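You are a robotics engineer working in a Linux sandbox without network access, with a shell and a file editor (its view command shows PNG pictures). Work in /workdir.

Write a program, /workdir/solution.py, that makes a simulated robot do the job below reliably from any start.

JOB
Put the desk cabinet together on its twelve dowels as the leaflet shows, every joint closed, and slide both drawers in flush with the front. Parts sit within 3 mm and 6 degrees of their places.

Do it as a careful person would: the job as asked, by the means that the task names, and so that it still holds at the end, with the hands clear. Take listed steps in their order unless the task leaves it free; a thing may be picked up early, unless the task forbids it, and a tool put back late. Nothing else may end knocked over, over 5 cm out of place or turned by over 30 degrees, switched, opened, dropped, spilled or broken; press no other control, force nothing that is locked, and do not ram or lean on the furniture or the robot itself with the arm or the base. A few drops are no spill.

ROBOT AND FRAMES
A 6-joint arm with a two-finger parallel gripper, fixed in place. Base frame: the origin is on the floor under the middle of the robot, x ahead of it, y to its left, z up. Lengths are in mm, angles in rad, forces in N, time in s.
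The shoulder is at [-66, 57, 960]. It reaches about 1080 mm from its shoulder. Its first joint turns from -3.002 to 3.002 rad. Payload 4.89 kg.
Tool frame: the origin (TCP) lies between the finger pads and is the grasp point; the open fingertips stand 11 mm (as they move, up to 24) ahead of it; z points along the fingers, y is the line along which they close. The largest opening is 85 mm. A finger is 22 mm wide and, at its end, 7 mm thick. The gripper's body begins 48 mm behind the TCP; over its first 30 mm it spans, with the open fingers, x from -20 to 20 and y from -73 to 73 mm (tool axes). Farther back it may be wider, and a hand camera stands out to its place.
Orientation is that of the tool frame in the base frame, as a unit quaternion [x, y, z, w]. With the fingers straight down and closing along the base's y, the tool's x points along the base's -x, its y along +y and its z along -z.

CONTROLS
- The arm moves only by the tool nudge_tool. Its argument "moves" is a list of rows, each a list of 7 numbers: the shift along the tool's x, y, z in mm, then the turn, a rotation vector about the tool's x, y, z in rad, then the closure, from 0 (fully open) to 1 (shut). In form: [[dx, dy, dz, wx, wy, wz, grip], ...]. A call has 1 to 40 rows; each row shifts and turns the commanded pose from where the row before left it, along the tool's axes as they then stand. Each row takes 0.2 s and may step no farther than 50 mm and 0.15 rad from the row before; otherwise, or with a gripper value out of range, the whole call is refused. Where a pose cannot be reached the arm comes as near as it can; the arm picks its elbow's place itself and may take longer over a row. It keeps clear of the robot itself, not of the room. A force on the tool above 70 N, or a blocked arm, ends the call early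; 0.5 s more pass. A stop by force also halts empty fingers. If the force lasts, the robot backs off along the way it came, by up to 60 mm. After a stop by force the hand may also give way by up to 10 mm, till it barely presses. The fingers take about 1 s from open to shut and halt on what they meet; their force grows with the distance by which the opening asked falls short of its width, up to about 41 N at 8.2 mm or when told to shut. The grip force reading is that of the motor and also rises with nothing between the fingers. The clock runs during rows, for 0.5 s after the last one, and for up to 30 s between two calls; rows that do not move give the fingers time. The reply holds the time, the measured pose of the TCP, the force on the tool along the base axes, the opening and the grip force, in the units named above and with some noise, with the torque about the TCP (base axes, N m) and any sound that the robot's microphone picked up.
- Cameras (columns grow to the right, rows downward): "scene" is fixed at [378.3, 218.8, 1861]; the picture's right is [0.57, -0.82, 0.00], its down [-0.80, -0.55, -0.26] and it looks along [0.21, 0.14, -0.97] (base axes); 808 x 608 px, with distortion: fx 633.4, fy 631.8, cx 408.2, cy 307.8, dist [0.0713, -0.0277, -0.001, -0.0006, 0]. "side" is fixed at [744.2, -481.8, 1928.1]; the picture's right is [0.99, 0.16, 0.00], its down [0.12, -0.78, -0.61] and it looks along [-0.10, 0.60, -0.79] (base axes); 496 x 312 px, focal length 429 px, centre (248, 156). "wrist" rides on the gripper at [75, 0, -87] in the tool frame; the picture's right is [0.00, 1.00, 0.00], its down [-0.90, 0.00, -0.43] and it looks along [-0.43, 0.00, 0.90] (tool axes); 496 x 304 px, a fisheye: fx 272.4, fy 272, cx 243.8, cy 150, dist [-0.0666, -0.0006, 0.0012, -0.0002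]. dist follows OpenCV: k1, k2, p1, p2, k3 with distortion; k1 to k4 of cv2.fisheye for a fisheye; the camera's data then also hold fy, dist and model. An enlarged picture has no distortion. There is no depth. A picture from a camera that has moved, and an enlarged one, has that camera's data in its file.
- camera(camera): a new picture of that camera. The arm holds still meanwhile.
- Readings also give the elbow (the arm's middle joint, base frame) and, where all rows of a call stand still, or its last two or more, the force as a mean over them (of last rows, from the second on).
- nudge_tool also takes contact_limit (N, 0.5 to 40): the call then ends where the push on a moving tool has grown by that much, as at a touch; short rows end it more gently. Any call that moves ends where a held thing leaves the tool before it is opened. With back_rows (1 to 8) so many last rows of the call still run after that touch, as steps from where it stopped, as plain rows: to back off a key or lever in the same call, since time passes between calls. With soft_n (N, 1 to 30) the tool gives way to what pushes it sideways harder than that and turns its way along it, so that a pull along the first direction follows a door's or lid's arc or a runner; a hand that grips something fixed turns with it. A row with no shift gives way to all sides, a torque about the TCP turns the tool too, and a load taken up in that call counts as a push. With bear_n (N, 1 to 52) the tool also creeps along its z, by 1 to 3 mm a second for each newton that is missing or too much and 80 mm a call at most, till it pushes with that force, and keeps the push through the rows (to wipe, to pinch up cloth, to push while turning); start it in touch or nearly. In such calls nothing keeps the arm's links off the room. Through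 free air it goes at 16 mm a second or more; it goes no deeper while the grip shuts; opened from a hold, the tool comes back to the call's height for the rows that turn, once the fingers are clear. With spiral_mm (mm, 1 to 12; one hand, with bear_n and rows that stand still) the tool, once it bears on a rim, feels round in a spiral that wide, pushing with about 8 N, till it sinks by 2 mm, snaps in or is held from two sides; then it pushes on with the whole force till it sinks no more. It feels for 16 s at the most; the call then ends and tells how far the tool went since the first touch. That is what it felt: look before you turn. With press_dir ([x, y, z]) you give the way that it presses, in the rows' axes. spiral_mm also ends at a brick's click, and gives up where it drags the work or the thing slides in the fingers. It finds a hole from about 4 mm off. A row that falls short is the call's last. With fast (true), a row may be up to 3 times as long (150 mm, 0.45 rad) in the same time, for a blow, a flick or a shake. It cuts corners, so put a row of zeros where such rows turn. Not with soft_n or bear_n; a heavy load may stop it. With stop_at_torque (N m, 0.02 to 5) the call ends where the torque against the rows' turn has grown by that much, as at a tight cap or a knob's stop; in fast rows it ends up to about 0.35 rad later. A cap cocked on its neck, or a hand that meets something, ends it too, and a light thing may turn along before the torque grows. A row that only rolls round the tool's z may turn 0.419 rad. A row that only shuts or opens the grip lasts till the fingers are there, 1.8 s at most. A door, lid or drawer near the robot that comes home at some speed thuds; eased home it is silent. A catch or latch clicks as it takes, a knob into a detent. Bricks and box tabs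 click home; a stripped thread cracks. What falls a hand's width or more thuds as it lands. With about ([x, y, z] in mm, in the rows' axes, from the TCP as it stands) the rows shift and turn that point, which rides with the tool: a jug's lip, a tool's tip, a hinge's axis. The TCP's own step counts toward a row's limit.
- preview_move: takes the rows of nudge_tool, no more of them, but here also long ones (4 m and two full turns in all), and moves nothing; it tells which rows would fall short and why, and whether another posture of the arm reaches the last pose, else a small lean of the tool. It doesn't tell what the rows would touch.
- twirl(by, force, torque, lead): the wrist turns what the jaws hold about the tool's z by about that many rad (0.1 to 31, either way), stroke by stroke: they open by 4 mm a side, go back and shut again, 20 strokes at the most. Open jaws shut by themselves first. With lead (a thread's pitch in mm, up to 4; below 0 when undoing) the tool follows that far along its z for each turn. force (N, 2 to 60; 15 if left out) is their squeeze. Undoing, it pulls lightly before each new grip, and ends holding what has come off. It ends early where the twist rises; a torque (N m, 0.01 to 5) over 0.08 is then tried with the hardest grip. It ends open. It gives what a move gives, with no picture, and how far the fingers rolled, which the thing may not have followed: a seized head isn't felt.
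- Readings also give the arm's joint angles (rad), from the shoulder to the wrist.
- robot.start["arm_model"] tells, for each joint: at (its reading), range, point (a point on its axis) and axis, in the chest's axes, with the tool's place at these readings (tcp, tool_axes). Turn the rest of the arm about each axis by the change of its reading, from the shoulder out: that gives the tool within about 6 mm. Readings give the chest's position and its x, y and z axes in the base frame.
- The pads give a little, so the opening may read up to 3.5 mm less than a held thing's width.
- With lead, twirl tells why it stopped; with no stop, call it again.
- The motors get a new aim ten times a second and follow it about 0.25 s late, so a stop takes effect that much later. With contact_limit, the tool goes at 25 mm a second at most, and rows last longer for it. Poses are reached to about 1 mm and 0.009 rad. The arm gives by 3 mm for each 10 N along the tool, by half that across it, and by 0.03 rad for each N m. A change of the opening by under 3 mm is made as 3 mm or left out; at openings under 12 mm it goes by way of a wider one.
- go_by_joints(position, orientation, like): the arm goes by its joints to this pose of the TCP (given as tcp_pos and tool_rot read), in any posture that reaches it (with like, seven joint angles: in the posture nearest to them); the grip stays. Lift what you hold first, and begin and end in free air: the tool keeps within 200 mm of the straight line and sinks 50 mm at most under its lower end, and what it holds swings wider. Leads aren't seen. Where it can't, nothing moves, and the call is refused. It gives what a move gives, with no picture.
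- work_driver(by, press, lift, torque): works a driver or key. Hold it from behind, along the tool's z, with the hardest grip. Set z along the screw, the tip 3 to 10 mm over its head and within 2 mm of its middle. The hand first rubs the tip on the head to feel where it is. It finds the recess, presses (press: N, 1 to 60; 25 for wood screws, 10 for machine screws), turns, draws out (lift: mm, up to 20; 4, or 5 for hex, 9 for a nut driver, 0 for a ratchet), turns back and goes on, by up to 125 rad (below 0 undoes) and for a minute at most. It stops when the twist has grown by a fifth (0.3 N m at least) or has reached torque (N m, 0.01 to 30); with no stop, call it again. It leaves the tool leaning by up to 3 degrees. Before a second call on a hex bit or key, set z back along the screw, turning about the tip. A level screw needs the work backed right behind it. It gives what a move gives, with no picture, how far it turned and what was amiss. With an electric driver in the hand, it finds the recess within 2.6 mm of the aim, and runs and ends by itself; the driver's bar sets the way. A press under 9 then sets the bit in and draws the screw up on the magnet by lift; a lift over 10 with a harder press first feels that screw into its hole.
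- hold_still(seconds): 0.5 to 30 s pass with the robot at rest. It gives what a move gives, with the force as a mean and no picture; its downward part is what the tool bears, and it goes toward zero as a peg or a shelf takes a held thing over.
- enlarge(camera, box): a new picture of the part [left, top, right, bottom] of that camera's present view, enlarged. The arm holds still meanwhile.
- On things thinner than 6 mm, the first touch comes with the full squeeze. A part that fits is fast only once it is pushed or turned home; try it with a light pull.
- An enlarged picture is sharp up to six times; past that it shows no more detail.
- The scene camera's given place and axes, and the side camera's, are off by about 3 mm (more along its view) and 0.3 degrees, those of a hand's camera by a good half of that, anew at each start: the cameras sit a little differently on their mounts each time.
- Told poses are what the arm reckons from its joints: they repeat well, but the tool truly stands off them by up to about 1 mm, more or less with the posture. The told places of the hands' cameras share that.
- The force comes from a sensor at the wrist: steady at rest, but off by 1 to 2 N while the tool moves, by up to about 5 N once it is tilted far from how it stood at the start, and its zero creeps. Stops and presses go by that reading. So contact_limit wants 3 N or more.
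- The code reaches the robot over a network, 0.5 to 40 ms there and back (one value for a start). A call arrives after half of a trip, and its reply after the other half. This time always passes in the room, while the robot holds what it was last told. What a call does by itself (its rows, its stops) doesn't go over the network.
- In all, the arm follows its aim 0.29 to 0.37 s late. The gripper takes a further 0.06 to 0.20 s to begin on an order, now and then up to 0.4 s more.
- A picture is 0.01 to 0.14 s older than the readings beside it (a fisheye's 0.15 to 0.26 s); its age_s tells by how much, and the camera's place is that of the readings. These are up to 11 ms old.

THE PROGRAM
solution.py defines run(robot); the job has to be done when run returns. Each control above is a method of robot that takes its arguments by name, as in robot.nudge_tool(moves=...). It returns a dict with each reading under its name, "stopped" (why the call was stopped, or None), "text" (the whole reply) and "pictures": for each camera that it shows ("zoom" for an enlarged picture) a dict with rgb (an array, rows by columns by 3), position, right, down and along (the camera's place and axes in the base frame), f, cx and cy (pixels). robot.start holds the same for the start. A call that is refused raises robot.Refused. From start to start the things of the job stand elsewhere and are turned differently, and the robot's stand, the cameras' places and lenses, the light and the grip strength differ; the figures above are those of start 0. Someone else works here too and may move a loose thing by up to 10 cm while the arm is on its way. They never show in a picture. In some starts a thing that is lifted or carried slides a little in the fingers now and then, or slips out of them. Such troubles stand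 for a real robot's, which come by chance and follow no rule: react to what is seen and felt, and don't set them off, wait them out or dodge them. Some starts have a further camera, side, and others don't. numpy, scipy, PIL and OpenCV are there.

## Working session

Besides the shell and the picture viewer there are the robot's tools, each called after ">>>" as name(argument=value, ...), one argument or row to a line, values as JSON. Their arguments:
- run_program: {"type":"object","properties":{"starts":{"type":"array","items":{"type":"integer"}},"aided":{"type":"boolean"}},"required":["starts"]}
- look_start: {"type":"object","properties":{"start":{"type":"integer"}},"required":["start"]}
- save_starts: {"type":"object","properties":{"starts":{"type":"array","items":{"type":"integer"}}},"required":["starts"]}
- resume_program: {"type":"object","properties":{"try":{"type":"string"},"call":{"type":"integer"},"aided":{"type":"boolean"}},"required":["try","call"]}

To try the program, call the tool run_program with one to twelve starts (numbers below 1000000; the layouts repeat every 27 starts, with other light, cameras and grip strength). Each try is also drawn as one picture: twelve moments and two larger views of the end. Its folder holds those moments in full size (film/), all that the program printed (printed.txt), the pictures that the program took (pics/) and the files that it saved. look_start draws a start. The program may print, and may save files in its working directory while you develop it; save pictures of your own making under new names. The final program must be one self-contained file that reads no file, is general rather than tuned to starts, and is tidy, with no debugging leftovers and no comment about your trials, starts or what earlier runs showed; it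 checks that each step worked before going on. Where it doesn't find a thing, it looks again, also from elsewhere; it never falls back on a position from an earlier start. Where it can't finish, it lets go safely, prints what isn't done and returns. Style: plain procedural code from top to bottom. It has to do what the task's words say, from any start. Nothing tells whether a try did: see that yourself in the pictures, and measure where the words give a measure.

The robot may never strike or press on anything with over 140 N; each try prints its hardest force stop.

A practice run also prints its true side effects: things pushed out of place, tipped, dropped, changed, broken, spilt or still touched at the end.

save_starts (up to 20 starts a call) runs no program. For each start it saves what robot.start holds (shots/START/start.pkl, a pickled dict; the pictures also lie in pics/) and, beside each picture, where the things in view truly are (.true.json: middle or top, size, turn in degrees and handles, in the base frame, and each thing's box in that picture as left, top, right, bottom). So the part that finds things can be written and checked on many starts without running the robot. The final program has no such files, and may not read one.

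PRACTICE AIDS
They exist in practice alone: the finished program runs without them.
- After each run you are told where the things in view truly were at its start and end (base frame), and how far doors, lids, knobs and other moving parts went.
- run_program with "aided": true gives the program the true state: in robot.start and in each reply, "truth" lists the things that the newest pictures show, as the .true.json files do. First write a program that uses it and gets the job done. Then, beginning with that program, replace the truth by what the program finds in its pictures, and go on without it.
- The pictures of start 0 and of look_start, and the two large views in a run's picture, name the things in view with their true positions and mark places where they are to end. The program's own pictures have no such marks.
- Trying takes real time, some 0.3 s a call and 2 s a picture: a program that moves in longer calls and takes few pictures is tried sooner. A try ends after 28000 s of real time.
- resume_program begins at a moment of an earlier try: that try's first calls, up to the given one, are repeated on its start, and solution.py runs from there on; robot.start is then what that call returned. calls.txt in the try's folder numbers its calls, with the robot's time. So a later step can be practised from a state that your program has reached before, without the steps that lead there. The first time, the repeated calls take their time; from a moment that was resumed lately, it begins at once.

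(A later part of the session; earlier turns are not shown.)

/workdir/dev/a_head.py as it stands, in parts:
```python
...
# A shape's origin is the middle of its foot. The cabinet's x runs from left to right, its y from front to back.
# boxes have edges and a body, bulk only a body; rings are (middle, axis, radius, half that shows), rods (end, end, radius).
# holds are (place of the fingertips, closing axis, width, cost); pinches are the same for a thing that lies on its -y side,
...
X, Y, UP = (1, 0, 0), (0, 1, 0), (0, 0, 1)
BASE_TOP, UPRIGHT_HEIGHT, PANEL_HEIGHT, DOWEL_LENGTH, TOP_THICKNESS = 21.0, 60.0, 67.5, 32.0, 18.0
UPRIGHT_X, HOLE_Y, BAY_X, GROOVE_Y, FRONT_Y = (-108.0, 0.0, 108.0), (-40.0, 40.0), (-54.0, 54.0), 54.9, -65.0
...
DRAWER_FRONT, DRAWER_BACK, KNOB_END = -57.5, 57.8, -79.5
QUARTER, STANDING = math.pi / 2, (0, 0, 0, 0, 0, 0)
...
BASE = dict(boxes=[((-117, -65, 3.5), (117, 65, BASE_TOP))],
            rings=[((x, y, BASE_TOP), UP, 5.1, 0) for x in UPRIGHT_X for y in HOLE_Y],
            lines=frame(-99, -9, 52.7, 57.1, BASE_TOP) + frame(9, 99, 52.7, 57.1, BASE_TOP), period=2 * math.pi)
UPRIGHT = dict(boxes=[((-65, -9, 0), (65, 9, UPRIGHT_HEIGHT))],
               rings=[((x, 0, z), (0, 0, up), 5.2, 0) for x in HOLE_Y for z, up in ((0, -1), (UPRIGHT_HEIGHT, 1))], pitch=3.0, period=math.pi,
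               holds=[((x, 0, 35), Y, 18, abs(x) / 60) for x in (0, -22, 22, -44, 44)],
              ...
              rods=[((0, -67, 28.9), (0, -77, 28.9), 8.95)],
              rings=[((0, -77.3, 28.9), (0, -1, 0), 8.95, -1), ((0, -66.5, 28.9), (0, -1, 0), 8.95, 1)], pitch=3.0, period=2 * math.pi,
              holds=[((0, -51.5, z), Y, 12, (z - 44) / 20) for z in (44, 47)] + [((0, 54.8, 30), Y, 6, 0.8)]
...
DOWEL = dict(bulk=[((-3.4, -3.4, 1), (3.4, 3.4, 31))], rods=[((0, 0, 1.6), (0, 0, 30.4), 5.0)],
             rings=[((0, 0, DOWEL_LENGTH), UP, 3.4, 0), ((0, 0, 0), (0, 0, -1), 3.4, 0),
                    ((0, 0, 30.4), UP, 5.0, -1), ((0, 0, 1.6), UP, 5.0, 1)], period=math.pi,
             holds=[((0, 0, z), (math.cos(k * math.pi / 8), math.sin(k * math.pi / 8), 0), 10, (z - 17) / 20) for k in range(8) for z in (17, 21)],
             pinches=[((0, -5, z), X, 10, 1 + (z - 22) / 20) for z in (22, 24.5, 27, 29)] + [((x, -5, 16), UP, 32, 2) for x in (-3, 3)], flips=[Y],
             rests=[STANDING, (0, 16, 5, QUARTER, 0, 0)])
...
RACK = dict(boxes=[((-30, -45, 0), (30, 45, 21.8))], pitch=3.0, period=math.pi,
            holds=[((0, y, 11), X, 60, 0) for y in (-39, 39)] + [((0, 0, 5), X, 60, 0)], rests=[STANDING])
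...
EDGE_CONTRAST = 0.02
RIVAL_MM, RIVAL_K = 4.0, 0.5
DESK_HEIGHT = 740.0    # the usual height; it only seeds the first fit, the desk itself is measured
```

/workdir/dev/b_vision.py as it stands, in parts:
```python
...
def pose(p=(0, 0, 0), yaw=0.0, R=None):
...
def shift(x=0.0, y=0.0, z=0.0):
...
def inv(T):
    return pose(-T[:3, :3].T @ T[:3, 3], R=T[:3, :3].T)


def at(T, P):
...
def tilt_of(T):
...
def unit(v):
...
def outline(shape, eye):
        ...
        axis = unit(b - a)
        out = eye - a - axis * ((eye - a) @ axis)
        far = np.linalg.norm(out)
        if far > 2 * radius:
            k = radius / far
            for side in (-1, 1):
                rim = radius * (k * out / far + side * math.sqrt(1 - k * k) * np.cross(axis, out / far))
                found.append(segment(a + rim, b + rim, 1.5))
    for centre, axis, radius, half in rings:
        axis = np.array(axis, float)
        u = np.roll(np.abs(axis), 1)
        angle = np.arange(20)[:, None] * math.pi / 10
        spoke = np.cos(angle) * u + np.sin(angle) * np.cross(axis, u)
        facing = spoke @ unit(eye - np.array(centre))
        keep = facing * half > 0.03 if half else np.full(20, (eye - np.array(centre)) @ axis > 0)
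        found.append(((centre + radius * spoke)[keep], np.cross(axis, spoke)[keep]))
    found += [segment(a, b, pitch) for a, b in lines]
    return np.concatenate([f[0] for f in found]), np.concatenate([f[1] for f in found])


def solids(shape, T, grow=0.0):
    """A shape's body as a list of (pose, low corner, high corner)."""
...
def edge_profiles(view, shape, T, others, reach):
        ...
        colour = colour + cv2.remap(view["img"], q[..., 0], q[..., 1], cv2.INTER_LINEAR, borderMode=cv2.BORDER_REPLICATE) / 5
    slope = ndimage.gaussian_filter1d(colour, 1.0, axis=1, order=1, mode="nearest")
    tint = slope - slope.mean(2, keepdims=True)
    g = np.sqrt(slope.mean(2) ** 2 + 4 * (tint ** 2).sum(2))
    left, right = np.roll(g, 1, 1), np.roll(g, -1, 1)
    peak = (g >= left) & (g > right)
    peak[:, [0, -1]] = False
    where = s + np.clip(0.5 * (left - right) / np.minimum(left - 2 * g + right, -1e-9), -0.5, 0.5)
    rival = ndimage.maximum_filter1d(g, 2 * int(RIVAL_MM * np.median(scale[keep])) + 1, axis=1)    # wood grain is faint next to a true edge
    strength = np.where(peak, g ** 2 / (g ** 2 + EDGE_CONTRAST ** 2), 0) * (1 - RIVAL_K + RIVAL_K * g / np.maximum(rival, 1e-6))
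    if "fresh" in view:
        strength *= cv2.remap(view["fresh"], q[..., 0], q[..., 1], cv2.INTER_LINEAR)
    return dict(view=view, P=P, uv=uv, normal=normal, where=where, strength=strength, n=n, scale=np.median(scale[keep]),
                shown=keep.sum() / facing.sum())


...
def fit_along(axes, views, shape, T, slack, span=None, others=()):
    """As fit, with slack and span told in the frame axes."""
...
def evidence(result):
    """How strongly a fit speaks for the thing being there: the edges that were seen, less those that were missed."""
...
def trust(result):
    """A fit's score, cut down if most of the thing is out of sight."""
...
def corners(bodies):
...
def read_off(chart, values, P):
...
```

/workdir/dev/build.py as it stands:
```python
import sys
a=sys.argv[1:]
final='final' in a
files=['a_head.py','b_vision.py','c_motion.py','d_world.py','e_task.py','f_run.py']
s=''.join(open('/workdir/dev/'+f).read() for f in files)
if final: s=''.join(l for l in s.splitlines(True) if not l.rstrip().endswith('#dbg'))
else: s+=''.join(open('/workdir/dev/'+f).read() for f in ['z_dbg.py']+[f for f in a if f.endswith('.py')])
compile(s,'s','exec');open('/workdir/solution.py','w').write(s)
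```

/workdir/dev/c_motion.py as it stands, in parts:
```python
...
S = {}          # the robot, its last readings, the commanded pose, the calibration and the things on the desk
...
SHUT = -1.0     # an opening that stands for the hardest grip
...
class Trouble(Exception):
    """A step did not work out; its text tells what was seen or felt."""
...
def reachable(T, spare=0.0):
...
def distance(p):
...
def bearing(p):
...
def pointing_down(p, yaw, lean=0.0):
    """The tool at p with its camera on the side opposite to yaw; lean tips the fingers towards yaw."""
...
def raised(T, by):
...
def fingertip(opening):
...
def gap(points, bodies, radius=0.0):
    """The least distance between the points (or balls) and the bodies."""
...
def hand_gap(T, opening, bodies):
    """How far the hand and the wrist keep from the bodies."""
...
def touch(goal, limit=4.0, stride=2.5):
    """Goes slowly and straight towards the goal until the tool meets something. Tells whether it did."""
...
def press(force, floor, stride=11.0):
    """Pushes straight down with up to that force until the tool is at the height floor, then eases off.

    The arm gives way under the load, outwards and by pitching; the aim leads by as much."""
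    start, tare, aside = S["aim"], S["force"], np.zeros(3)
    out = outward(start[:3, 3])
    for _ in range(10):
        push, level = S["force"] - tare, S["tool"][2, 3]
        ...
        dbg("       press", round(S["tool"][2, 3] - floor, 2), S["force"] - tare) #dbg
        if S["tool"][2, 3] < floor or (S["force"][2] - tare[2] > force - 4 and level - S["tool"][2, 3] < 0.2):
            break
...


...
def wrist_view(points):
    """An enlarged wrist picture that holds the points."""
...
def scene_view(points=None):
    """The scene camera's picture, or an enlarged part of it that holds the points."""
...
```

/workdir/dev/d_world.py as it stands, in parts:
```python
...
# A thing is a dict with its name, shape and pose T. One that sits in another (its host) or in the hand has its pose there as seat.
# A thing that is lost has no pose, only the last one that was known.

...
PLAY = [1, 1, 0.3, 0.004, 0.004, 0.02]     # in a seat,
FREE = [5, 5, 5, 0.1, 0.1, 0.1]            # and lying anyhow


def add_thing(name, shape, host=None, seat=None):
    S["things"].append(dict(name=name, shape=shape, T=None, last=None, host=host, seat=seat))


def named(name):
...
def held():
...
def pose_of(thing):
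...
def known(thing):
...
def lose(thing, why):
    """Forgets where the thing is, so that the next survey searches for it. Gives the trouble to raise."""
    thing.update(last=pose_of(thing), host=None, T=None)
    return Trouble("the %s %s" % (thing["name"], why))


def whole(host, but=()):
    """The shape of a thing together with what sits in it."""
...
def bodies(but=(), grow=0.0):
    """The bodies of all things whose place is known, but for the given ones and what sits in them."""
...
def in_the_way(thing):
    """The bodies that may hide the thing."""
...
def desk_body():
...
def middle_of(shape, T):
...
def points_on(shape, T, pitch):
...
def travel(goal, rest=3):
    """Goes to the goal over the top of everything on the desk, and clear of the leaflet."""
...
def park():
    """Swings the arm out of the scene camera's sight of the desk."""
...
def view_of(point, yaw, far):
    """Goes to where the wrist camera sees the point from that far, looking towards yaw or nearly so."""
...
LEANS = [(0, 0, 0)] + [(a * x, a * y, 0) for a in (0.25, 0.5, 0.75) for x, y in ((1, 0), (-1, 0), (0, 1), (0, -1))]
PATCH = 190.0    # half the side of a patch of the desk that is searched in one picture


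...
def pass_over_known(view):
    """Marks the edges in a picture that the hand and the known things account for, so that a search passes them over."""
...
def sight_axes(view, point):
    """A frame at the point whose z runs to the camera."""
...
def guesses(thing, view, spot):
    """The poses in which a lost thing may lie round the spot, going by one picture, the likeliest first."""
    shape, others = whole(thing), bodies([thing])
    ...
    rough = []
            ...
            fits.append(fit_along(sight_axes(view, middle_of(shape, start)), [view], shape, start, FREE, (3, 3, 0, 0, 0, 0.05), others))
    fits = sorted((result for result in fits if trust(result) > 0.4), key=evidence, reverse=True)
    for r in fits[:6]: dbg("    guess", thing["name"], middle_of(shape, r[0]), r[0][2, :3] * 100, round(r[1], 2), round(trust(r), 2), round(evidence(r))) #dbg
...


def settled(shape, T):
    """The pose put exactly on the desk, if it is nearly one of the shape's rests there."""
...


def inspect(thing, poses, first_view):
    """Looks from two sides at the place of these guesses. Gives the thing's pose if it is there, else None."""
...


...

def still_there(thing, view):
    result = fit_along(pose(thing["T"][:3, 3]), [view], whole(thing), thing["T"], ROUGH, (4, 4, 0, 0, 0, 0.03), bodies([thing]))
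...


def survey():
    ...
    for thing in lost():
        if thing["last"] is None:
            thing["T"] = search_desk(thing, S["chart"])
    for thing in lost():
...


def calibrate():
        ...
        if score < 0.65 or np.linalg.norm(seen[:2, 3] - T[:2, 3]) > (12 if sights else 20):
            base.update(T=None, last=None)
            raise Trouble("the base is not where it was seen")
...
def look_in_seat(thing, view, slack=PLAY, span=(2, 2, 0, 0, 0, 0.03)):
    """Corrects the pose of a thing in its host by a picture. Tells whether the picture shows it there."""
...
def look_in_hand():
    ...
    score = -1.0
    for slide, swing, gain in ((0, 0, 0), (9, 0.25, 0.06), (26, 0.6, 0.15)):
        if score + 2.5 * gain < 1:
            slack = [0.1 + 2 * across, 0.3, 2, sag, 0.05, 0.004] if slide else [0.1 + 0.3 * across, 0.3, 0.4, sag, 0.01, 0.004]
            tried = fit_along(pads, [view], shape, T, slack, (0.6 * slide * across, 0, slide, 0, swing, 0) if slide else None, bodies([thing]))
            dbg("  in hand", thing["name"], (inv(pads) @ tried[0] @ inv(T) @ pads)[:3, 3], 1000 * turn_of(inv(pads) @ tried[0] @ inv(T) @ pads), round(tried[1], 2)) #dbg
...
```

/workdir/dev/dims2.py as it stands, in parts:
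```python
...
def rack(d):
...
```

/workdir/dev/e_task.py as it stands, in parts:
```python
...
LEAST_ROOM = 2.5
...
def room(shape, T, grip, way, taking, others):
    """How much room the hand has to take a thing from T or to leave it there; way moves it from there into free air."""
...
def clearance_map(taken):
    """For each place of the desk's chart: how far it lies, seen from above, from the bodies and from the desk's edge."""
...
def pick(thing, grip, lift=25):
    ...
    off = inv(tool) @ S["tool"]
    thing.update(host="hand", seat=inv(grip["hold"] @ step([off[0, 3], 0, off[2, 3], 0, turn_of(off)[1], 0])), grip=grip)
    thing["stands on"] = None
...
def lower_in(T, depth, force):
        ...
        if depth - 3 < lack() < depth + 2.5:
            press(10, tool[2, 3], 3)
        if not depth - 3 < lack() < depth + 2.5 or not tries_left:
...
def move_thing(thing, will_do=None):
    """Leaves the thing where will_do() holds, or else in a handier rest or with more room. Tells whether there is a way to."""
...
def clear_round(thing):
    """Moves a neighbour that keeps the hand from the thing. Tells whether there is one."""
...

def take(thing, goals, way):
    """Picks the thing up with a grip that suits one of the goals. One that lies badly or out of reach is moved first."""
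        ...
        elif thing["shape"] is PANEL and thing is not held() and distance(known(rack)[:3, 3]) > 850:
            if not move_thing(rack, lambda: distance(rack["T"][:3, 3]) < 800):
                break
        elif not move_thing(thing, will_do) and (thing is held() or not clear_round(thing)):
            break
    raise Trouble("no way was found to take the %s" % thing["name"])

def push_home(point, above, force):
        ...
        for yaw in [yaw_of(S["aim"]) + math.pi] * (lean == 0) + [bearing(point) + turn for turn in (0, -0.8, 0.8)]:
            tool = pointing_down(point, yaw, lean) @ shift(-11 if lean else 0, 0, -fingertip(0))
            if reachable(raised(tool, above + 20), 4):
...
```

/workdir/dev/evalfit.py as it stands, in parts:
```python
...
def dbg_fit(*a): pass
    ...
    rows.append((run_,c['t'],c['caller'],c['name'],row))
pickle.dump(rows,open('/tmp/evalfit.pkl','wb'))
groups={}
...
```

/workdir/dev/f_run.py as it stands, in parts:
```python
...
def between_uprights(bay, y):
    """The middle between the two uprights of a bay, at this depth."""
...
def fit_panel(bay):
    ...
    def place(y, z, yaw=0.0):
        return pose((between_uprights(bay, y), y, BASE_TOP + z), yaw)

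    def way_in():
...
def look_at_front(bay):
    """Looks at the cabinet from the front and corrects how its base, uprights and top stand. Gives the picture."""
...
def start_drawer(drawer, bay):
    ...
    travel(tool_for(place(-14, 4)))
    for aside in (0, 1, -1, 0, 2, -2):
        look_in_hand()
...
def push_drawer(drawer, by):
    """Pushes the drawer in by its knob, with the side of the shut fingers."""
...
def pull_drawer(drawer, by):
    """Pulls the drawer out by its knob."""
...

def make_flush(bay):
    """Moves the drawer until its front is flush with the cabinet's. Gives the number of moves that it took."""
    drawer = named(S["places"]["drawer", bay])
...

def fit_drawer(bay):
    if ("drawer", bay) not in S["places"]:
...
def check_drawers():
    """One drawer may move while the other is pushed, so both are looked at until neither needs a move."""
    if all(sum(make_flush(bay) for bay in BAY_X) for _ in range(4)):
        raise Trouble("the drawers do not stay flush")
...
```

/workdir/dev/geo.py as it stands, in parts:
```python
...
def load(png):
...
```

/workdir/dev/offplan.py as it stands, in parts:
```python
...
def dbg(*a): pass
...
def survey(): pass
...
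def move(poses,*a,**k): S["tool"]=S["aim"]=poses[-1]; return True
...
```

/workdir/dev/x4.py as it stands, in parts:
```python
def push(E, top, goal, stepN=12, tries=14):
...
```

```bash
cd /workdir; cp -r dev dev_old4; python3 - <<'EOF'
def sub(p,a,b,n=1):
    s=open(p).read(); assert s.count(a)>=1,(p,a); assert n!=1 or s.count(a)==1,(p,a,s.count(a)); open(p,'w').write(s.replace(a,b))
A,B,C,D,E,F=['dev/'+f for f in ['a_head.py','b_vision.py','c_motion.py','d_world.py','e_task.py','f_run.py']]
sub(A,"RIVAL_MM, RIVAL_K = 4.0, 0.5\n","")
sub(B,"""    rival = ndimage.maximum_filter1d(g, 2 * int(RIVAL_MM * np.median(scale[keep])) + 1, axis=1)    # wood grain is faint next to a true edge
    strength = np.where(peak, g ** 2 / (g ** 2 + EDGE_CONTRAST ** 2), 0) * (1 - RIVAL_K + RIVAL_K * g / np.maximum(rival, 1e-6))
""","""    rival = ndimage.maximum_filter1d(g, 2 * int(4 * np.median(scale[keep])) + 1, axis=1)    # wood grain is faint next to a true edge
    strength = np.where(peak, g ** 2 / (g ** 2 + EDGE_CONTRAST ** 2), 0) * (0.5 + 0.5 * g / np.maximum(rival, 1e-6))
""")
sub(B,"""    return pose(-T[:3, :3].T @ T[:3, 3], R=T[:3, :3].T)
""","""    return np.linalg.inv(T)
""")
# rings: holes and rims
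sub(B,"""    for centre, axis, radius, half in rings:
        axis = np.array(axis, float)
        u = np.roll(np.abs(axis), 1)
        angle = np.arange(20)[:, None] * math.pi / 10
        spoke = np.cos(angle) * u + np.sin(angle) * np.cross(axis, u)
        facing = spoke @ unit(eye - np.array(centre))
        keep = facing * half > 0.03 if half else np.full(20, (eye - np.array(centre)) @ axis > 0)
""","""    for centre, axis, radius, *faces in rings:
        axis, sight = np.array(axis, float), unit(eye - np.array(centre))
        u = np.roll(np.abs(axis), 1)
        angle = np.arange(20)[:, None] * math.pi / 10
        spoke = np.cos(angle) * u + np.sin(angle) * np.cross(axis, u)
        shown = [(math.cos(a) * spoke + math.sin(a) * axis) @ sight > 0 for a in np.radians(faces)]
        keep = shown[0] != shown[1] if faces else np.full(20, sight @ axis > 0)
""")
sub(A,"rings are (middle, axis, radius, half that shows), rods (end, end, radius).","rods are (end, end, radius), rings (middle, axis, radius).\n# A ring that shows only as an outline also has the slopes of the two faces that meet in it, in degrees from its axis.")
sub(A,"UP, 5.1, 0) for","UP, 5.1) for")
sub(A,"(0, 0, up), 5.2, 0)","(0, 0, up), 5.2)")
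sub(A,"8.95, -1), ((0, -66.5, 28.9), (0, -1, 0), 8.95, 1)]","8.95, 0, 45), ((0, -66.5, 28.9), (0, 1, 0), 8.95, 0, 45)]")
sub(A,"""             rings=[((0, 0, DOWEL_LENGTH), UP, 3.4, 0), ((0, 0, 0), (0, 0, -1), 3.4, 0),
                    ((0, 0, 30.4), UP, 5.0, -1), ((0, 0, 1.6), UP, 5.0, 1)], period=math.pi,
""","""             rings=[((0, 0, 16 + up * z), (0, 0, up), *ring) for z, *ring in ((16, 3.4), (16, 3.4, 45, 90), (14.4, 5.0, 0, 45)) for up in (-1, 1)],
             period=math.pi,
""")
# in-hand levels
sub(D,"((0, 0, 0), (9, 0.25, 0.06), (26, 0.6, 0.15)):","((0, 0, 0), (26, 0.02, 0.05), (9, 0.25, 0.06), (26, 0.6, 0.15)):")
sub(D,"(0.6 * slide * across, 0, slide, 0, swing, 0) if slide else None","((4 + 20 * swing) * across, 0, slide, 0, swing, 0) if slide else None")
EOF
python3 dev/build.py; python3 - <<'EOF'
s=open('/workdir/dev/evalfit.py').read()
s=s.replace("pickle.dump(rows,open('/tmp/evalfit.pkl','wb'))","""if os.path.exists('/tmp/evalfit_ref.pkl'):
    ref={r[:4]:r[4][0] for r in pickle.load(open('/tmp/evalfit_ref.pkl','rb'))}
pickle.dump(rows,open('/tmp/evalfit.pkl','wb'))
if os.path.exists('/tmp/evalfit_ref.pkl'):
    rows=[r[:4]+([ref[r[:4]]]+r[4],) for r in rows if r[:4] in ref]; settings=[0]+settings""")
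open('/workdir/dev/evalfit.py','w').write(s)
EOF
cp /tmp/evalfit.pkl /tmp/evalfit_ref.pkl; python3 dev/evalfit.py "[dict()]" 021_start1 022_start2 022_start3 022_start5 022_start6 | cut -c1-200
```

```text
('look', 'base') 214 score min 0.62 med 0.86 shift 0.57 | score min 0.63 med 0.85 shift 0.60
('look', 'block') 60 score min 0.76 med 0.83 shift 0.34 | score min 0.74 med 0.81 shift 0.34
('look', 'dowel') 3 score min 0.85 med 0.88 shift 1.41 | score min 0.93 med 0.94 shift 1.47
('look', 'drawer') 23 score min 0.25 med 0.94 shift 0.91 | score min 0.24 med 0.92 shift 0.91
('look', 'panel') 1 score min 0.95 med 0.95 shift 0.68 | score min 0.92 med 0.92 shift 0.69
('look', 'rack') 16 score min 0.69 med 0.94 shift 0.96 | score min 0.67 med 0.93 shift 0.96
('look', 'top') 5 score min 0.77 med 0.83 shift 1.84 | score min 0.76 med 0.83 shift 1.84
('look', 'upright') 15 score min 0.86 med 0.97 shift 1.38 | score min 0.87 med 0.95 shift 1.38
('look_in_hand', 'dowel') 75 score min 0.79 med 0.93 shift 0.50 | score min 0.78 med 0.94 shift 0.48
('look_in_hand', 'drawer') 31 score min 0.75 med 0.96 shift 0.74 | score min 0.71 med 0.97 shift 0.74
('look_in_hand', 'panel') 13 score min 0.88 med 0.91 shift 1.44 | score min 0.88 med 0.92 shift 1.38
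('look_in_hand', 'rack') 2 score min 0.89 med 0.90 shift 0.36 | score min 0.88 med 0.88 shift 0.36
('look_in_hand', 'top') 6 score min 0.81 med 0.83 shift 0.65 | score min 0.79 med 0.81 shift 0.65
('look_in_hand', 'upright') 15 score min 0.90 med 0.94 shift 1.71 | score min 0.88 med 0.90 shift 1.71
021_start1 287 look_in_hand dowel 6 0.81 [ 0.3 -3.1 -2.4] [-111.   -1.    0.] | 0.96 [ 0.3 -0.1 -0.7] [-2. -2.  0.]
021_start1 297 look_in_hand dowel 6 0.79 [-0.   0.  -0.1] [1. 1. 0.] | 0.82 [0.  3.  2.4] [89. -1. -0.]
021_start1 303 look_in_hand dowel 6 0.81 [-0.  -0.5  0.1] [-13.   0.  -0.] | 0.97 [-0.1  2.4  2.4] [72. -0. -0.]
021_start1 534 look_in_hand back panel 1 0.91 [-4.6  0.   1.9] [-0. 81.  0.] | 0.92 [ 0.2  0.  -4.2] [-0. -3. -0.]
021_start1 1078 look teal drawer 0.25 [nan nan nan] [0. 0. 0.] | 0.24 [nan nan nan] [0. 0. 0.]
022_start2 975 look base 0.88 [-3.   0.5  0. ] [0. 0. 3.] | 0.89 [0.8 0.5 0. ] [0. 0. 3.]
022_start2 1030 look base 0.84 [-0.1 -0.3  0. ] [0. 0. 1.] | 0.82 [ 3.3 -0.4  0. ] [0. 0. 0.]
022_start2 1034 look base 0.84 [-0.2 -0.1  0. ] [ 0.  0. -0.] | 0.83 [ 3.3 -0.2  0. ] [ 0.  0. -1.]
022_start2 1039 look base 0.82 [0. 0. 0.] [0. 0. 0.] | 0.82 [3.5 0.  0. ] [0. 0. 0.]
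022_start3 1042 look base 0.87 [ 0.5 -0.4  0. ] [ 0.  0. -3.] | 0.86 [ 0.2 -0.9  0. ] [0. 0. 1.]
022_start5 414 look base 0.82 [0.8 0.5 0. ] [ 0.  0. -0.] | 0.81 [-0.1  0.3  0. ] [ 0.  0. -2.]
022_start5 1552 look base 0.73 [-1.2  0.1  0. ] [ 0.  0. -3.] | 0.74 [-0.6  0.5  0. ] [ 0.  0. -1.]
022_start6 81 look_in_hand dowel 12 0.95 [-0.1 -5.4  0.2] [-192.   -0.   -0.] | 0.99 [-0.1  0.  -0. ] [ 1.  0. -0.]
```

```bash
cd /workdir; python3 - <<'EOF'
def sub(p,a,b,n=1):
    s=open(p).read(); assert s.count(a)>=1,(p,a); assert n!=1 or s.count(a)==1,(p,a,s.count(a)); open(p,'w').write(s.replace(a,b))
def between(p,a,b,new):
    s=open(p).read(); i=s.index(a); j=s.index(b,i); open(p,'w').write(s[:i]+new+s[j:])
A,B,C,D,E,F=['dev/'+f for f in ['a_head.py','b_vision.py','c_motion.py','d_world.py','e_task.py','f_run.py']]
sub(D,"# A thing that is lost has no pose, only the last one that was known.","# A thing that is lost has no pose, only a trail: the places where it was last, or over which it was carried.")
sub(D,"T=None, last=None, host=host","T=None, trail=None, host=host")
sub(D,"""    thing.update(last=pose_of(thing), host=None, T=None)
""","""    here = pose_of(thing)[:3, 3]
    before = thing["T"][:3, 3] if thing is held() else here
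    trail = np.linspace(here, before, 1 + round(np.linalg.norm((here - before)[:2]) / PATCH))
    thing.update(trail=trail * [1, 1, 0] + [0, 0, S["desk"]], host=None, T=None)
""")
sub(D,"PATCH = 190.0    # half the side of a patch of the desk that is searched in one picture\n","")
sub(D,"""FREE = [5, 5, 5, 0.1, 0.1, 0.1]            # and lying anyhow
""","""FREE = [5, 5, 5, 0.1, 0.1, 0.1]            # and lying anyhow
PATCH = 190.0                              # half the side of a patch of the desk that is searched in one picture
""")
sub(D,"base.update(T=None, last=None)","base.update(T=None, trail=None)",2)
sub(D,"""if thing["last"] is None:
            thing["T"] = search_desk""","""if thing["trail"] is None:
            thing["T"] = search_desk""")
sub(D,'''"""The poses in which a lost thing may lie round the spot, going by one picture, the likeliest first."""''','''"""How a lost thing may lie round the spot, going by one picture. Each guess has its evidence and its line of sight."""''')
between(D,"""    fits = sorted((result for result in fits if trust(result) > 0.4)""","def settled","""    fits = sorted((result for result in fits if trust(result) > 0.4), key=evidence, reverse=True) #dbg
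    for r in fits[:3]: dbg("    guess", thing["name"], middle_of(shape, r[0]), r[0][2, :3] * 100, round(r[1], 2), round(trust(r), 2), round(evidence(r))) #dbg
    dbg_fit("guess " + thing["name"], view, [(shape, r[0]) for r in fits[:1]], others) #dbg
    return [dict(T=result[0], evidence=evidence(result), axes=sight_axes(view, middle_of(shape, result[0]))) for result in fits if trust(result) > 0.4]


""")
between(D,"def inspect(","def still_there",'''def inspect(thing, guessed):
    """Looks from two sides at the place of these guesses. Gives how far the best fit can be trusted, and its pose."""
    shape, others = whole(thing), in_the_way(thing)
    spot = guessed[0]["axes"][:3, 3]
    views = []
    for turn in (0.9, -0.9):
        thing["T"] = guessed[0]["T"]
        try:
            view_of(spot, bearing(spot) + turn, 250)
        finally:
            thing["T"] = None
        views.append(pass_over_known(wrist_view(corners(solids(shape, guessed[0]["T"], 28)))))
    fits = []
    for guess in guessed[:8]:
        result = [guess["T"]]
        for span in ((4, 4, 22, 0, 0, 0), (1.5, 1.5, 3, 0.12, 0.12, 0.04), None):
            result = fit_along(pose(middle_of(shape, result[0]), R=guess["axes"][:3, :3]), views, shape, result[0], FREE, span, others)
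        fits.append(result)
    best = max(fits, key=evidence)
    dbg("    inspected", thing["name"], middle_of(shape, best[0]), best[0][2, :3] * 100, round(best[1], 2), round(trust(best), 2), [round(evidence(r)) for r in fits]) #dbg
    for view in views: dbg_fit("inspect " + thing["name"], view, [(shape, best[0])], others) #dbg
    return trust(best), settled(thing["shape"], best[0])


def hunt(thing):
    """Searches for a lost thing patch by patch, first along its trail, with the scene camera and with the wrist camera."""
    desk = np.array([(x, y, S["desk"]) for x in range(350, 1200, 240) for y in range(-450, 1000, 240)], float)
    desk = desk[read_off(S["chart"], ndimage.binary_dilation(S["chart"]["desk"], iterations=20), desk)]
    best = (0.55, None)
    for spots, close in itertools.product([desk] if thing["trail"] is None else [thing["trail"], desk], (False, True)):
        guessed = []
        if not close:
            park()
        for spot in spots:
            patch = spot + np.array([(x, y, 0) for x in (-150, 150) for y in (-150, 150)])
            if close:
                view_of(spot, bearing(spot), 360)
            guessed += guesses(thing, pass_over_known(wrist_view(patch) if close else scene_view(patch)), spot)
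        guessed.sort(key=lambda guess: -guess["evidence"])
        for _ in range(min(len(guessed), 4, 1 + len(spots))):
            near = [np.linalg.norm((guess["axes"] - guessed[0]["axes"])[:3, 3]) < 45 for guess in guessed]
            if guessed:
                best = max(best, inspect(thing, list(itertools.compress(guessed, near))), key=lambda found: found[0])
            if best[0] > 0.7:
                return best[1]
            guessed = [guess for guess, tried in zip(guessed, near) if not tried]
    return best[1]


''')
sub(E,"""    thing.update(host="hand", seat=""","""    thing.update(T=pose_of(thing), host="hand", seat=""")
sub(E,"press(10, tool[2, 3], 3)","press(min(force, 12), tool[2, 3], 3)")
sub(C,"""S["force"][2] - tare[2] > force - 4 and""","""S["force"][2] - tare[2] > 0.9 * force - 1 and""")
# drawers
between(F,"def make_flush(","def fit_drawer",'''def make_flush(bay, within):
    """Moves the drawer until its front is flush with the cabinet's. Gives the number of moves that it took."""
    drawer = named(S["places"]["drawer", bay])
    lost_motion = 0.2
    for moves in range(8):
        S["grip"] = SHUT
        view = look_at_front(bay)
        if not any(look_in_seat(drawer, view, [1, 3, 0.3, 0.004, 0.004, 0.01], (1, span, 0, 0, 0, 0)) for span in (10, 45)):
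            raise lose(drawer, "is not seen in its bay")
        proud = FRONT_Y - at(drawer["seat"], (0, DRAWER_FRONT, 0))[1]
        dbg("  proud", round(proud, 2)) #dbg
        if abs(proud) < within + 0.1 * moves:
            return moves
        if proud > 7:
            push_drawer(drawer, proud - 4)
        elif proud > 0:
            push_drawer(drawer, proud + lost_motion)
            lost_motion += 0.6
        else:
            pull_drawer(drawer, -proud)
    raise Trouble("the %s does not stay flush" % drawer["name"])


''')
sub(F,"    make_flush(bay)\n","    make_flush(bay, 1.1)\n")
sub(F,"sum(make_flush(bay) for bay","sum(make_flush(bay, 1.7) for bay")
sub(F,"""        return pose((between_uprights(bay, y), y, BASE_TOP + z), yaw)
""","""        x = between_uprights(bay, y)
        return pose((np.clip(x, bay - 0.4, bay + 0.4) if y == GROOVE_Y else x, y, BASE_TOP + z), yaw)
""")
sub(F,"for aside in (0, 1, -1, 0, 2, -2):","for aside in (0, 1, -1, 2, -2, 3, -3):")
# shove
sub(E,"def take(thing, goals, way):",'''def fingers_at(point, yaw, lean):
    """The tool pose that puts the lowest corner of the shut fingers at the point."""
    return pointing_down(point, yaw, lean) @ shift(-11 if lean else 0, 0, -fingertip(0))


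def shove_from(thing, way, far):
    """A tool pose from which the shut fingers can shove the thing that far along the way, or None."""
    own, others = solids(whole(thing), known(thing)), bodies([thing])
    box = corners(own)
    middle, low = middle_of(thing["shape"], known(thing)), box[:, 2].min()
    points = []
    for part in (corners([body]) for body in solids(thing["shape"], known(thing))):
        steady = thing["shape"] is DOWEL or part[:, 2].max() - low < 0.7 * np.ptp(box @ way)
        if steady and abs(np.cross(way, part.mean(0) - middle)[2]) < 12:
            points.append(np.r_[middle[:2], max(part[:, 2].max() - 8, low)] + way * ((part - middle) @ way).min())
    for lean, turn, point in itertools.product((0, 0.3, 0.6, 0.9), (0, 0.5, -0.5, 1, -1, QUARTER), points):
        tools = (fingers_at(point - back * way, bearing(point) + turn, lean) for back in range(10, 40, 4))
        tool = next((T for T in tools if reachable(T, 4) and hand_gap(T, 0, own) > 4), None)
        if tool is not None and hand_gap(pose(14 * way) @ tool, 0, own) < 0:
            path = np.array([raised(tool, 40)] + [pose(k * way) @ raised(tool, 5) for k in np.linspace(0, far + 8, 5)])
            if reachable(path, 4).all() and all(hand_gap(T, 0, others + desk_body()) > LEAST_ROOM for T in path):
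                return tool
    return None


def shove(thing):
    """Pushes or hooks a thing that no grip fits to where it is nearer or has more room. Tells whether there is a way to."""
    now, others = known(thing), bodies([thing])
    points = points_on(whole(thing), now, 8)
    clearance = clearance_map(others)

    def drawback(by):
        return max(0, distance(points.mean(0) + by) - 800) + 1.5 * max(0, 70 - read_off(S["chart"], clearance, points + by).min())

    axes = np.concatenate([now[:3, :3].T] + [known(named("base"))[:3, :2].T] * (thing["shape"] is DOWEL))
    ways = [sign * unit(axis * [1, 1, 0]) for axis in axes if abs(axis[2]) < 0.5 for sign in (-1, 1)]
    strokes = (35,) if thing["shape"] is RACK else (35, 70, 110, 150)
    for way, far in sorted(itertools.product(ways, strokes), key=lambda push: drawback(push[0] * push[1]) + 0.1 * push[1]):
        clear = all(gap(points + k * way + [0, 0, 2], others) > -1 for k in range(10, far + 10, 10))
        tool = shove_from(thing, way, far) if clear and drawback(way * far) < drawback(0) - 8 else None
        if tool is not None:
            dbg("shove", thing["name"], way * far, "lean %.0f" % math.degrees(math.pi - tilt_of(tool))) #dbg
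            thing.setdefault("home", now)
            S["grip"] = SHUT
            travel(raised(tool, 40))
            if touch(raised(tool, -2), 4, 3):
                move([raised(S["aim"], 1.5)])
            touch(pose((far + 8) * way) @ S["aim"], 10, 5)
            move([pose(-6 * way) @ S["aim"], pose(-6 * way) @ raised(S["aim"], 40)], 10)
            thing["T"] = pose(far * way) @ now
            lose(thing, "was shoved")
            survey()
            return True
    return False


def take(thing, goals, way):''')
sub(E,"""            if not move_thing(rack, lambda: distance(rack["T"][:3, 3]) < 800):
                break
        elif not move_thing(thing, will_do) and (thing is held() or not clear_round(thing)):
            break
""","""            if not (move_thing(rack, lambda: distance(rack["T"][:3, 3]) < 800) or shove(rack)):
                break
        elif not (move_thing(thing, will_do) or thing is not held() and (clear_round(thing) or not thing["host"] and shove(thing))):
            break
""")
sub(E,"tool = pointing_down(point, yaw, lean) @ shift(-11 if lean else 0, 0, -fingertip(0))","tool = fingers_at(point, yaw, lean)")
EOF
python3 dev/build.py; cat dev/offdrop.py dev/offplan.py
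```

```text
"""Offline: parts dropped at random places; does the planner find a ladder?"""
import sys
args=sys.argv[1:]; __name__="x"
exec(open('/workdir/dev/offplan.py').read())
kind=args[0]
for s in map(int,args[1:]):
    rng=np.random.default_rng(s)
    setup(s); out=[]; st=all_steps(1)
    k,shape,rest=dict(dowel=(2,DOWEL,1),updowel=(14,DOWEL,1),upright=(8,UPRIGHT,2),upend=(8,UPRIGHT,1),panel=(11,PANEL,2),drawer=(20,DRAWER,1),back=(20,DRAWER,3))[kind]
    dry(st[:k]); out=[]
    f,a=st[k]
    thing=named("drawer 1") if shape is DRAWER else part_for(dict(dowel=("dowel",0.0,-40.0,False),updowel=("dowel",-108.0,40.0,True),upright=("upright",-108.),upend=("upright",-108.),panel=("panel",-54.0))[kind],shape)
    p=known(thing)[:3,3]
    while True:
        T=pose(np.r_[p[:2]+rng.normal(0,70,2),740],rng.uniform(0,6.3))@rests_of(shape)[rest]
        pts=points_on(shape,T,6)
        if gap(pts,bodies([thing]))>1 and read_off(S["chart"],S["chart"]["desk"],pts).all(): break
    out.append("[gap %.0f r%.0f]"%(gap(pts,bodies([thing])),distance(T[:3,3])))
    thing.update(host=None,T=T)
    t0=time.time(); dry([st[k]]); _print(kind,s,"%.0fs"%(time.time()-t0)," ".join(out),flush=True)
"""Offline dry run of the planner over the known layouts."""
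import pickle, sys, time
exec(compile(open('/workdir/solution.py').read(),'/workdir/solution.py','exec'))
L=pickle.load(open('/workdir/dev/layouts.pkl','rb'))
def dbg(*a): pass
def setup(s):
    st=pickle.load(open('/workdir/shots/%d/start.pkl'%s,'rb'))
    class R: start=st
    _begin(R)
    S["chart"]=desk_map(S["overview"],740.)
    names=dict(leaf=["leaflet"],top=["top"],base=["base"],drawer=["drawer 1","drawer 2"],holder=["dowel block"],rack=["rack"],up=["upright 1","upright 2","upright 3"])
    for n,T in L[s]: named(names[n].pop(0))["T"]=pose(np.r_[T[:2,3],740.],yaw_of(T))
def survey(): pass
def lean(T): return round(math.degrees(math.pi-tilt_of(T)))
def short(thing): return thing["name"].replace("upright ","u").replace("dowel ","d").replace("back panel ","p")
def pick(thing,grip,lift=25):
    out.append("%s(%d%s r%.0f)"%(short(thing),lean(known(thing)@grip["take"]),"n"*grip["nudged"]+"p"*grip["pinch"],grip["room"]))
    S["tool"]=known(thing)@grip["take"]; thing.update(host="hand",seat=inv(grip["hold"]),grip=grip); return True
def set_down(T):
    out.append("-> desk r%.0f rest%d lean %d;"%(distance(T[:3,3]),np.argmin([tilt_of(T@inv(r)) for r in rests_of(held()["shape"])]),lean(tool_for(T)))); held().update(host=None,T=T)
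def put_in(host,way_in,turns,depth,force,beside=(),aside=0):
    paths=[[host["T"]@s@t for s in way_in()] for t in turns]
    k=best_goal([p[-1] for p in paths],paths[0][0]@inv(paths[0][-1]))
    if lean(tool_for(paths[k][-1]))>0: out.append("-> %s lean %d;"%(host["name"],lean(tool_for(paths[k][-1]))))
    held().update(host=host["name"],seat=way_in()[-1]@turns[k]); return True
def drive_home(thing,seat,points,force): thing["seat"][2,3]=seat[2,3]
def let_go(host,T): held().update(host=host and host["name"],T=T,seat=T)
def move(poses,*a,**k): S["tool"]=S["aim"]=poses[-1]; return True
def look(thing): pass
_slide=slide_cabinet
def slide_cabinet(p):
    _slide(p)
    out.append("SLIDE %s %d n%d;"%(np.round(p[-1][:2,3]-p[0][:2,3]),math.degrees(yaw_of(p[-1]@inv(p[0]))),len(p)))
def settle(d):
    settle_cabinet(d)
    if not cabinet_will_do(named("base")["T"],d): out.append("NO CABINET PATH")
def drawer(bay,name):
    base=named("base"); dr=named(name)
    place=lambda depth,lift: base["T"]@shift(bay,FRONT_Y+depth-DRAWER_BACK,BASE_TOP+lift)
    for other in [t for t in S["things"] if t["shape"] is DRAWER and not t["host"] and t is not dr]:
        if gap(points_on(drawer_lane([bay]),base["T"],12),solids(DRAWER,known(other)))<8: move_thing(other)
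    take(dr,[place(78,1)],place(-14,4)@inv(place(78,1))); dr.update(host="base",seat=inv(base["T"])@place(115,0))
def all_steps(order=1):
    steps=[(fit_dowel,(x,y,False)) for x in UPRIGHT_X for y in HOLE_Y]+[(fit_upright,(0,)),(settle,(False,)),(fit_upright,(-108.,)),(fit_upright,(108.,)),(settle,(True,))]
    steps+=[(fit_panel,(x,)) for x in BAY_X]+[(fit_dowel,(x,y,True)) for x in UPRIGHT_X for y in HOLE_Y]+[(fit_top,())]
    return steps+[(drawer,(x,n)) for x,n in zip(BAY_X,["drawer 1","drawer 2"][::order])]+[(return_rack,())]
def dry(steps):
    for f,a in steps:
        t=time.time()
        try: f(*a)
        except Trouble as e: out.append("\n   TROUBLE %s %s %s"%(f.__name__,a,e)); return False
        if time.time()-t>4: out.append("[%.0fs]"%(time.time()-t))
    return True
def report(s,t0): _print(s,"%.0fs"%(time.time()-t0)," ".join(o for o in out if not (o[0]=="d" and o[1].isdigit() and "(0 r" in o)),flush=True)
if __name__=="__main__":
  for s in map(int,sys.argv[2:]):
    setup(s); out=[]; t0=time.time(); dry(all_steps(int(sys.argv[1]))); report(s,t0)
```

```bash
cd /workdir && ls && ls dev && wc -l dev/*.py
```

```text
dev
dev_old1
dev_old2
dev_old3
dev_old4
mont.py
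pics
runs
shots
show.py
solution.py
start0
a_head.py
b_vision.py
build.py
c_motion.py
cal7.pkl
cases.py
col.py
d_world.py
devlib.py
dims.py
dims2.py
e_task.py
evalfit.py
f_run.py
geo.py
hand.py
ins.py
layouts.pkl
leaf.py
offdrop.py
offplan.py
plan_draw.py
res.py
resume.txt
sv.py
t1.py
t2.py
t3.py
t4.py
t5.py
t6.py
x1.py
x2.py
x3.py
x4.py
z_dbg.py
    85 dev/a_head.py
   385 dev/b_vision.py
     8 dev/build.py
   303 dev/c_motion.py
    29 dev/cases.py
    24 dev/col.py
   404 dev/d_world.py
    18 dev/devlib.py
    64 dev/dims.py
    19 dev/dims2.py
   445 dev/e_task.py
    35 dev/evalfit.py
   427 dev/f_run.py
    19 dev/geo.py
    12 dev/hand.py
    18 dev/ins.py
    18 dev/leaf.py
    20 dev/offdrop.py
    57 dev/offplan.py
    24 dev/plan_draw.py
     9 dev/res.py
    19 dev/sv.py
    38 dev/t1.py
     1 dev/t2.py
    29 dev/t3.py
    13 dev/t4.py
    12 dev/t5.py
    12 dev/t6.py
    49 dev/x1.py
    31 dev/x2.py
   105 dev/x3.py
    78 dev/x4.py
   130 dev/z_dbg.py
  2940 total
```

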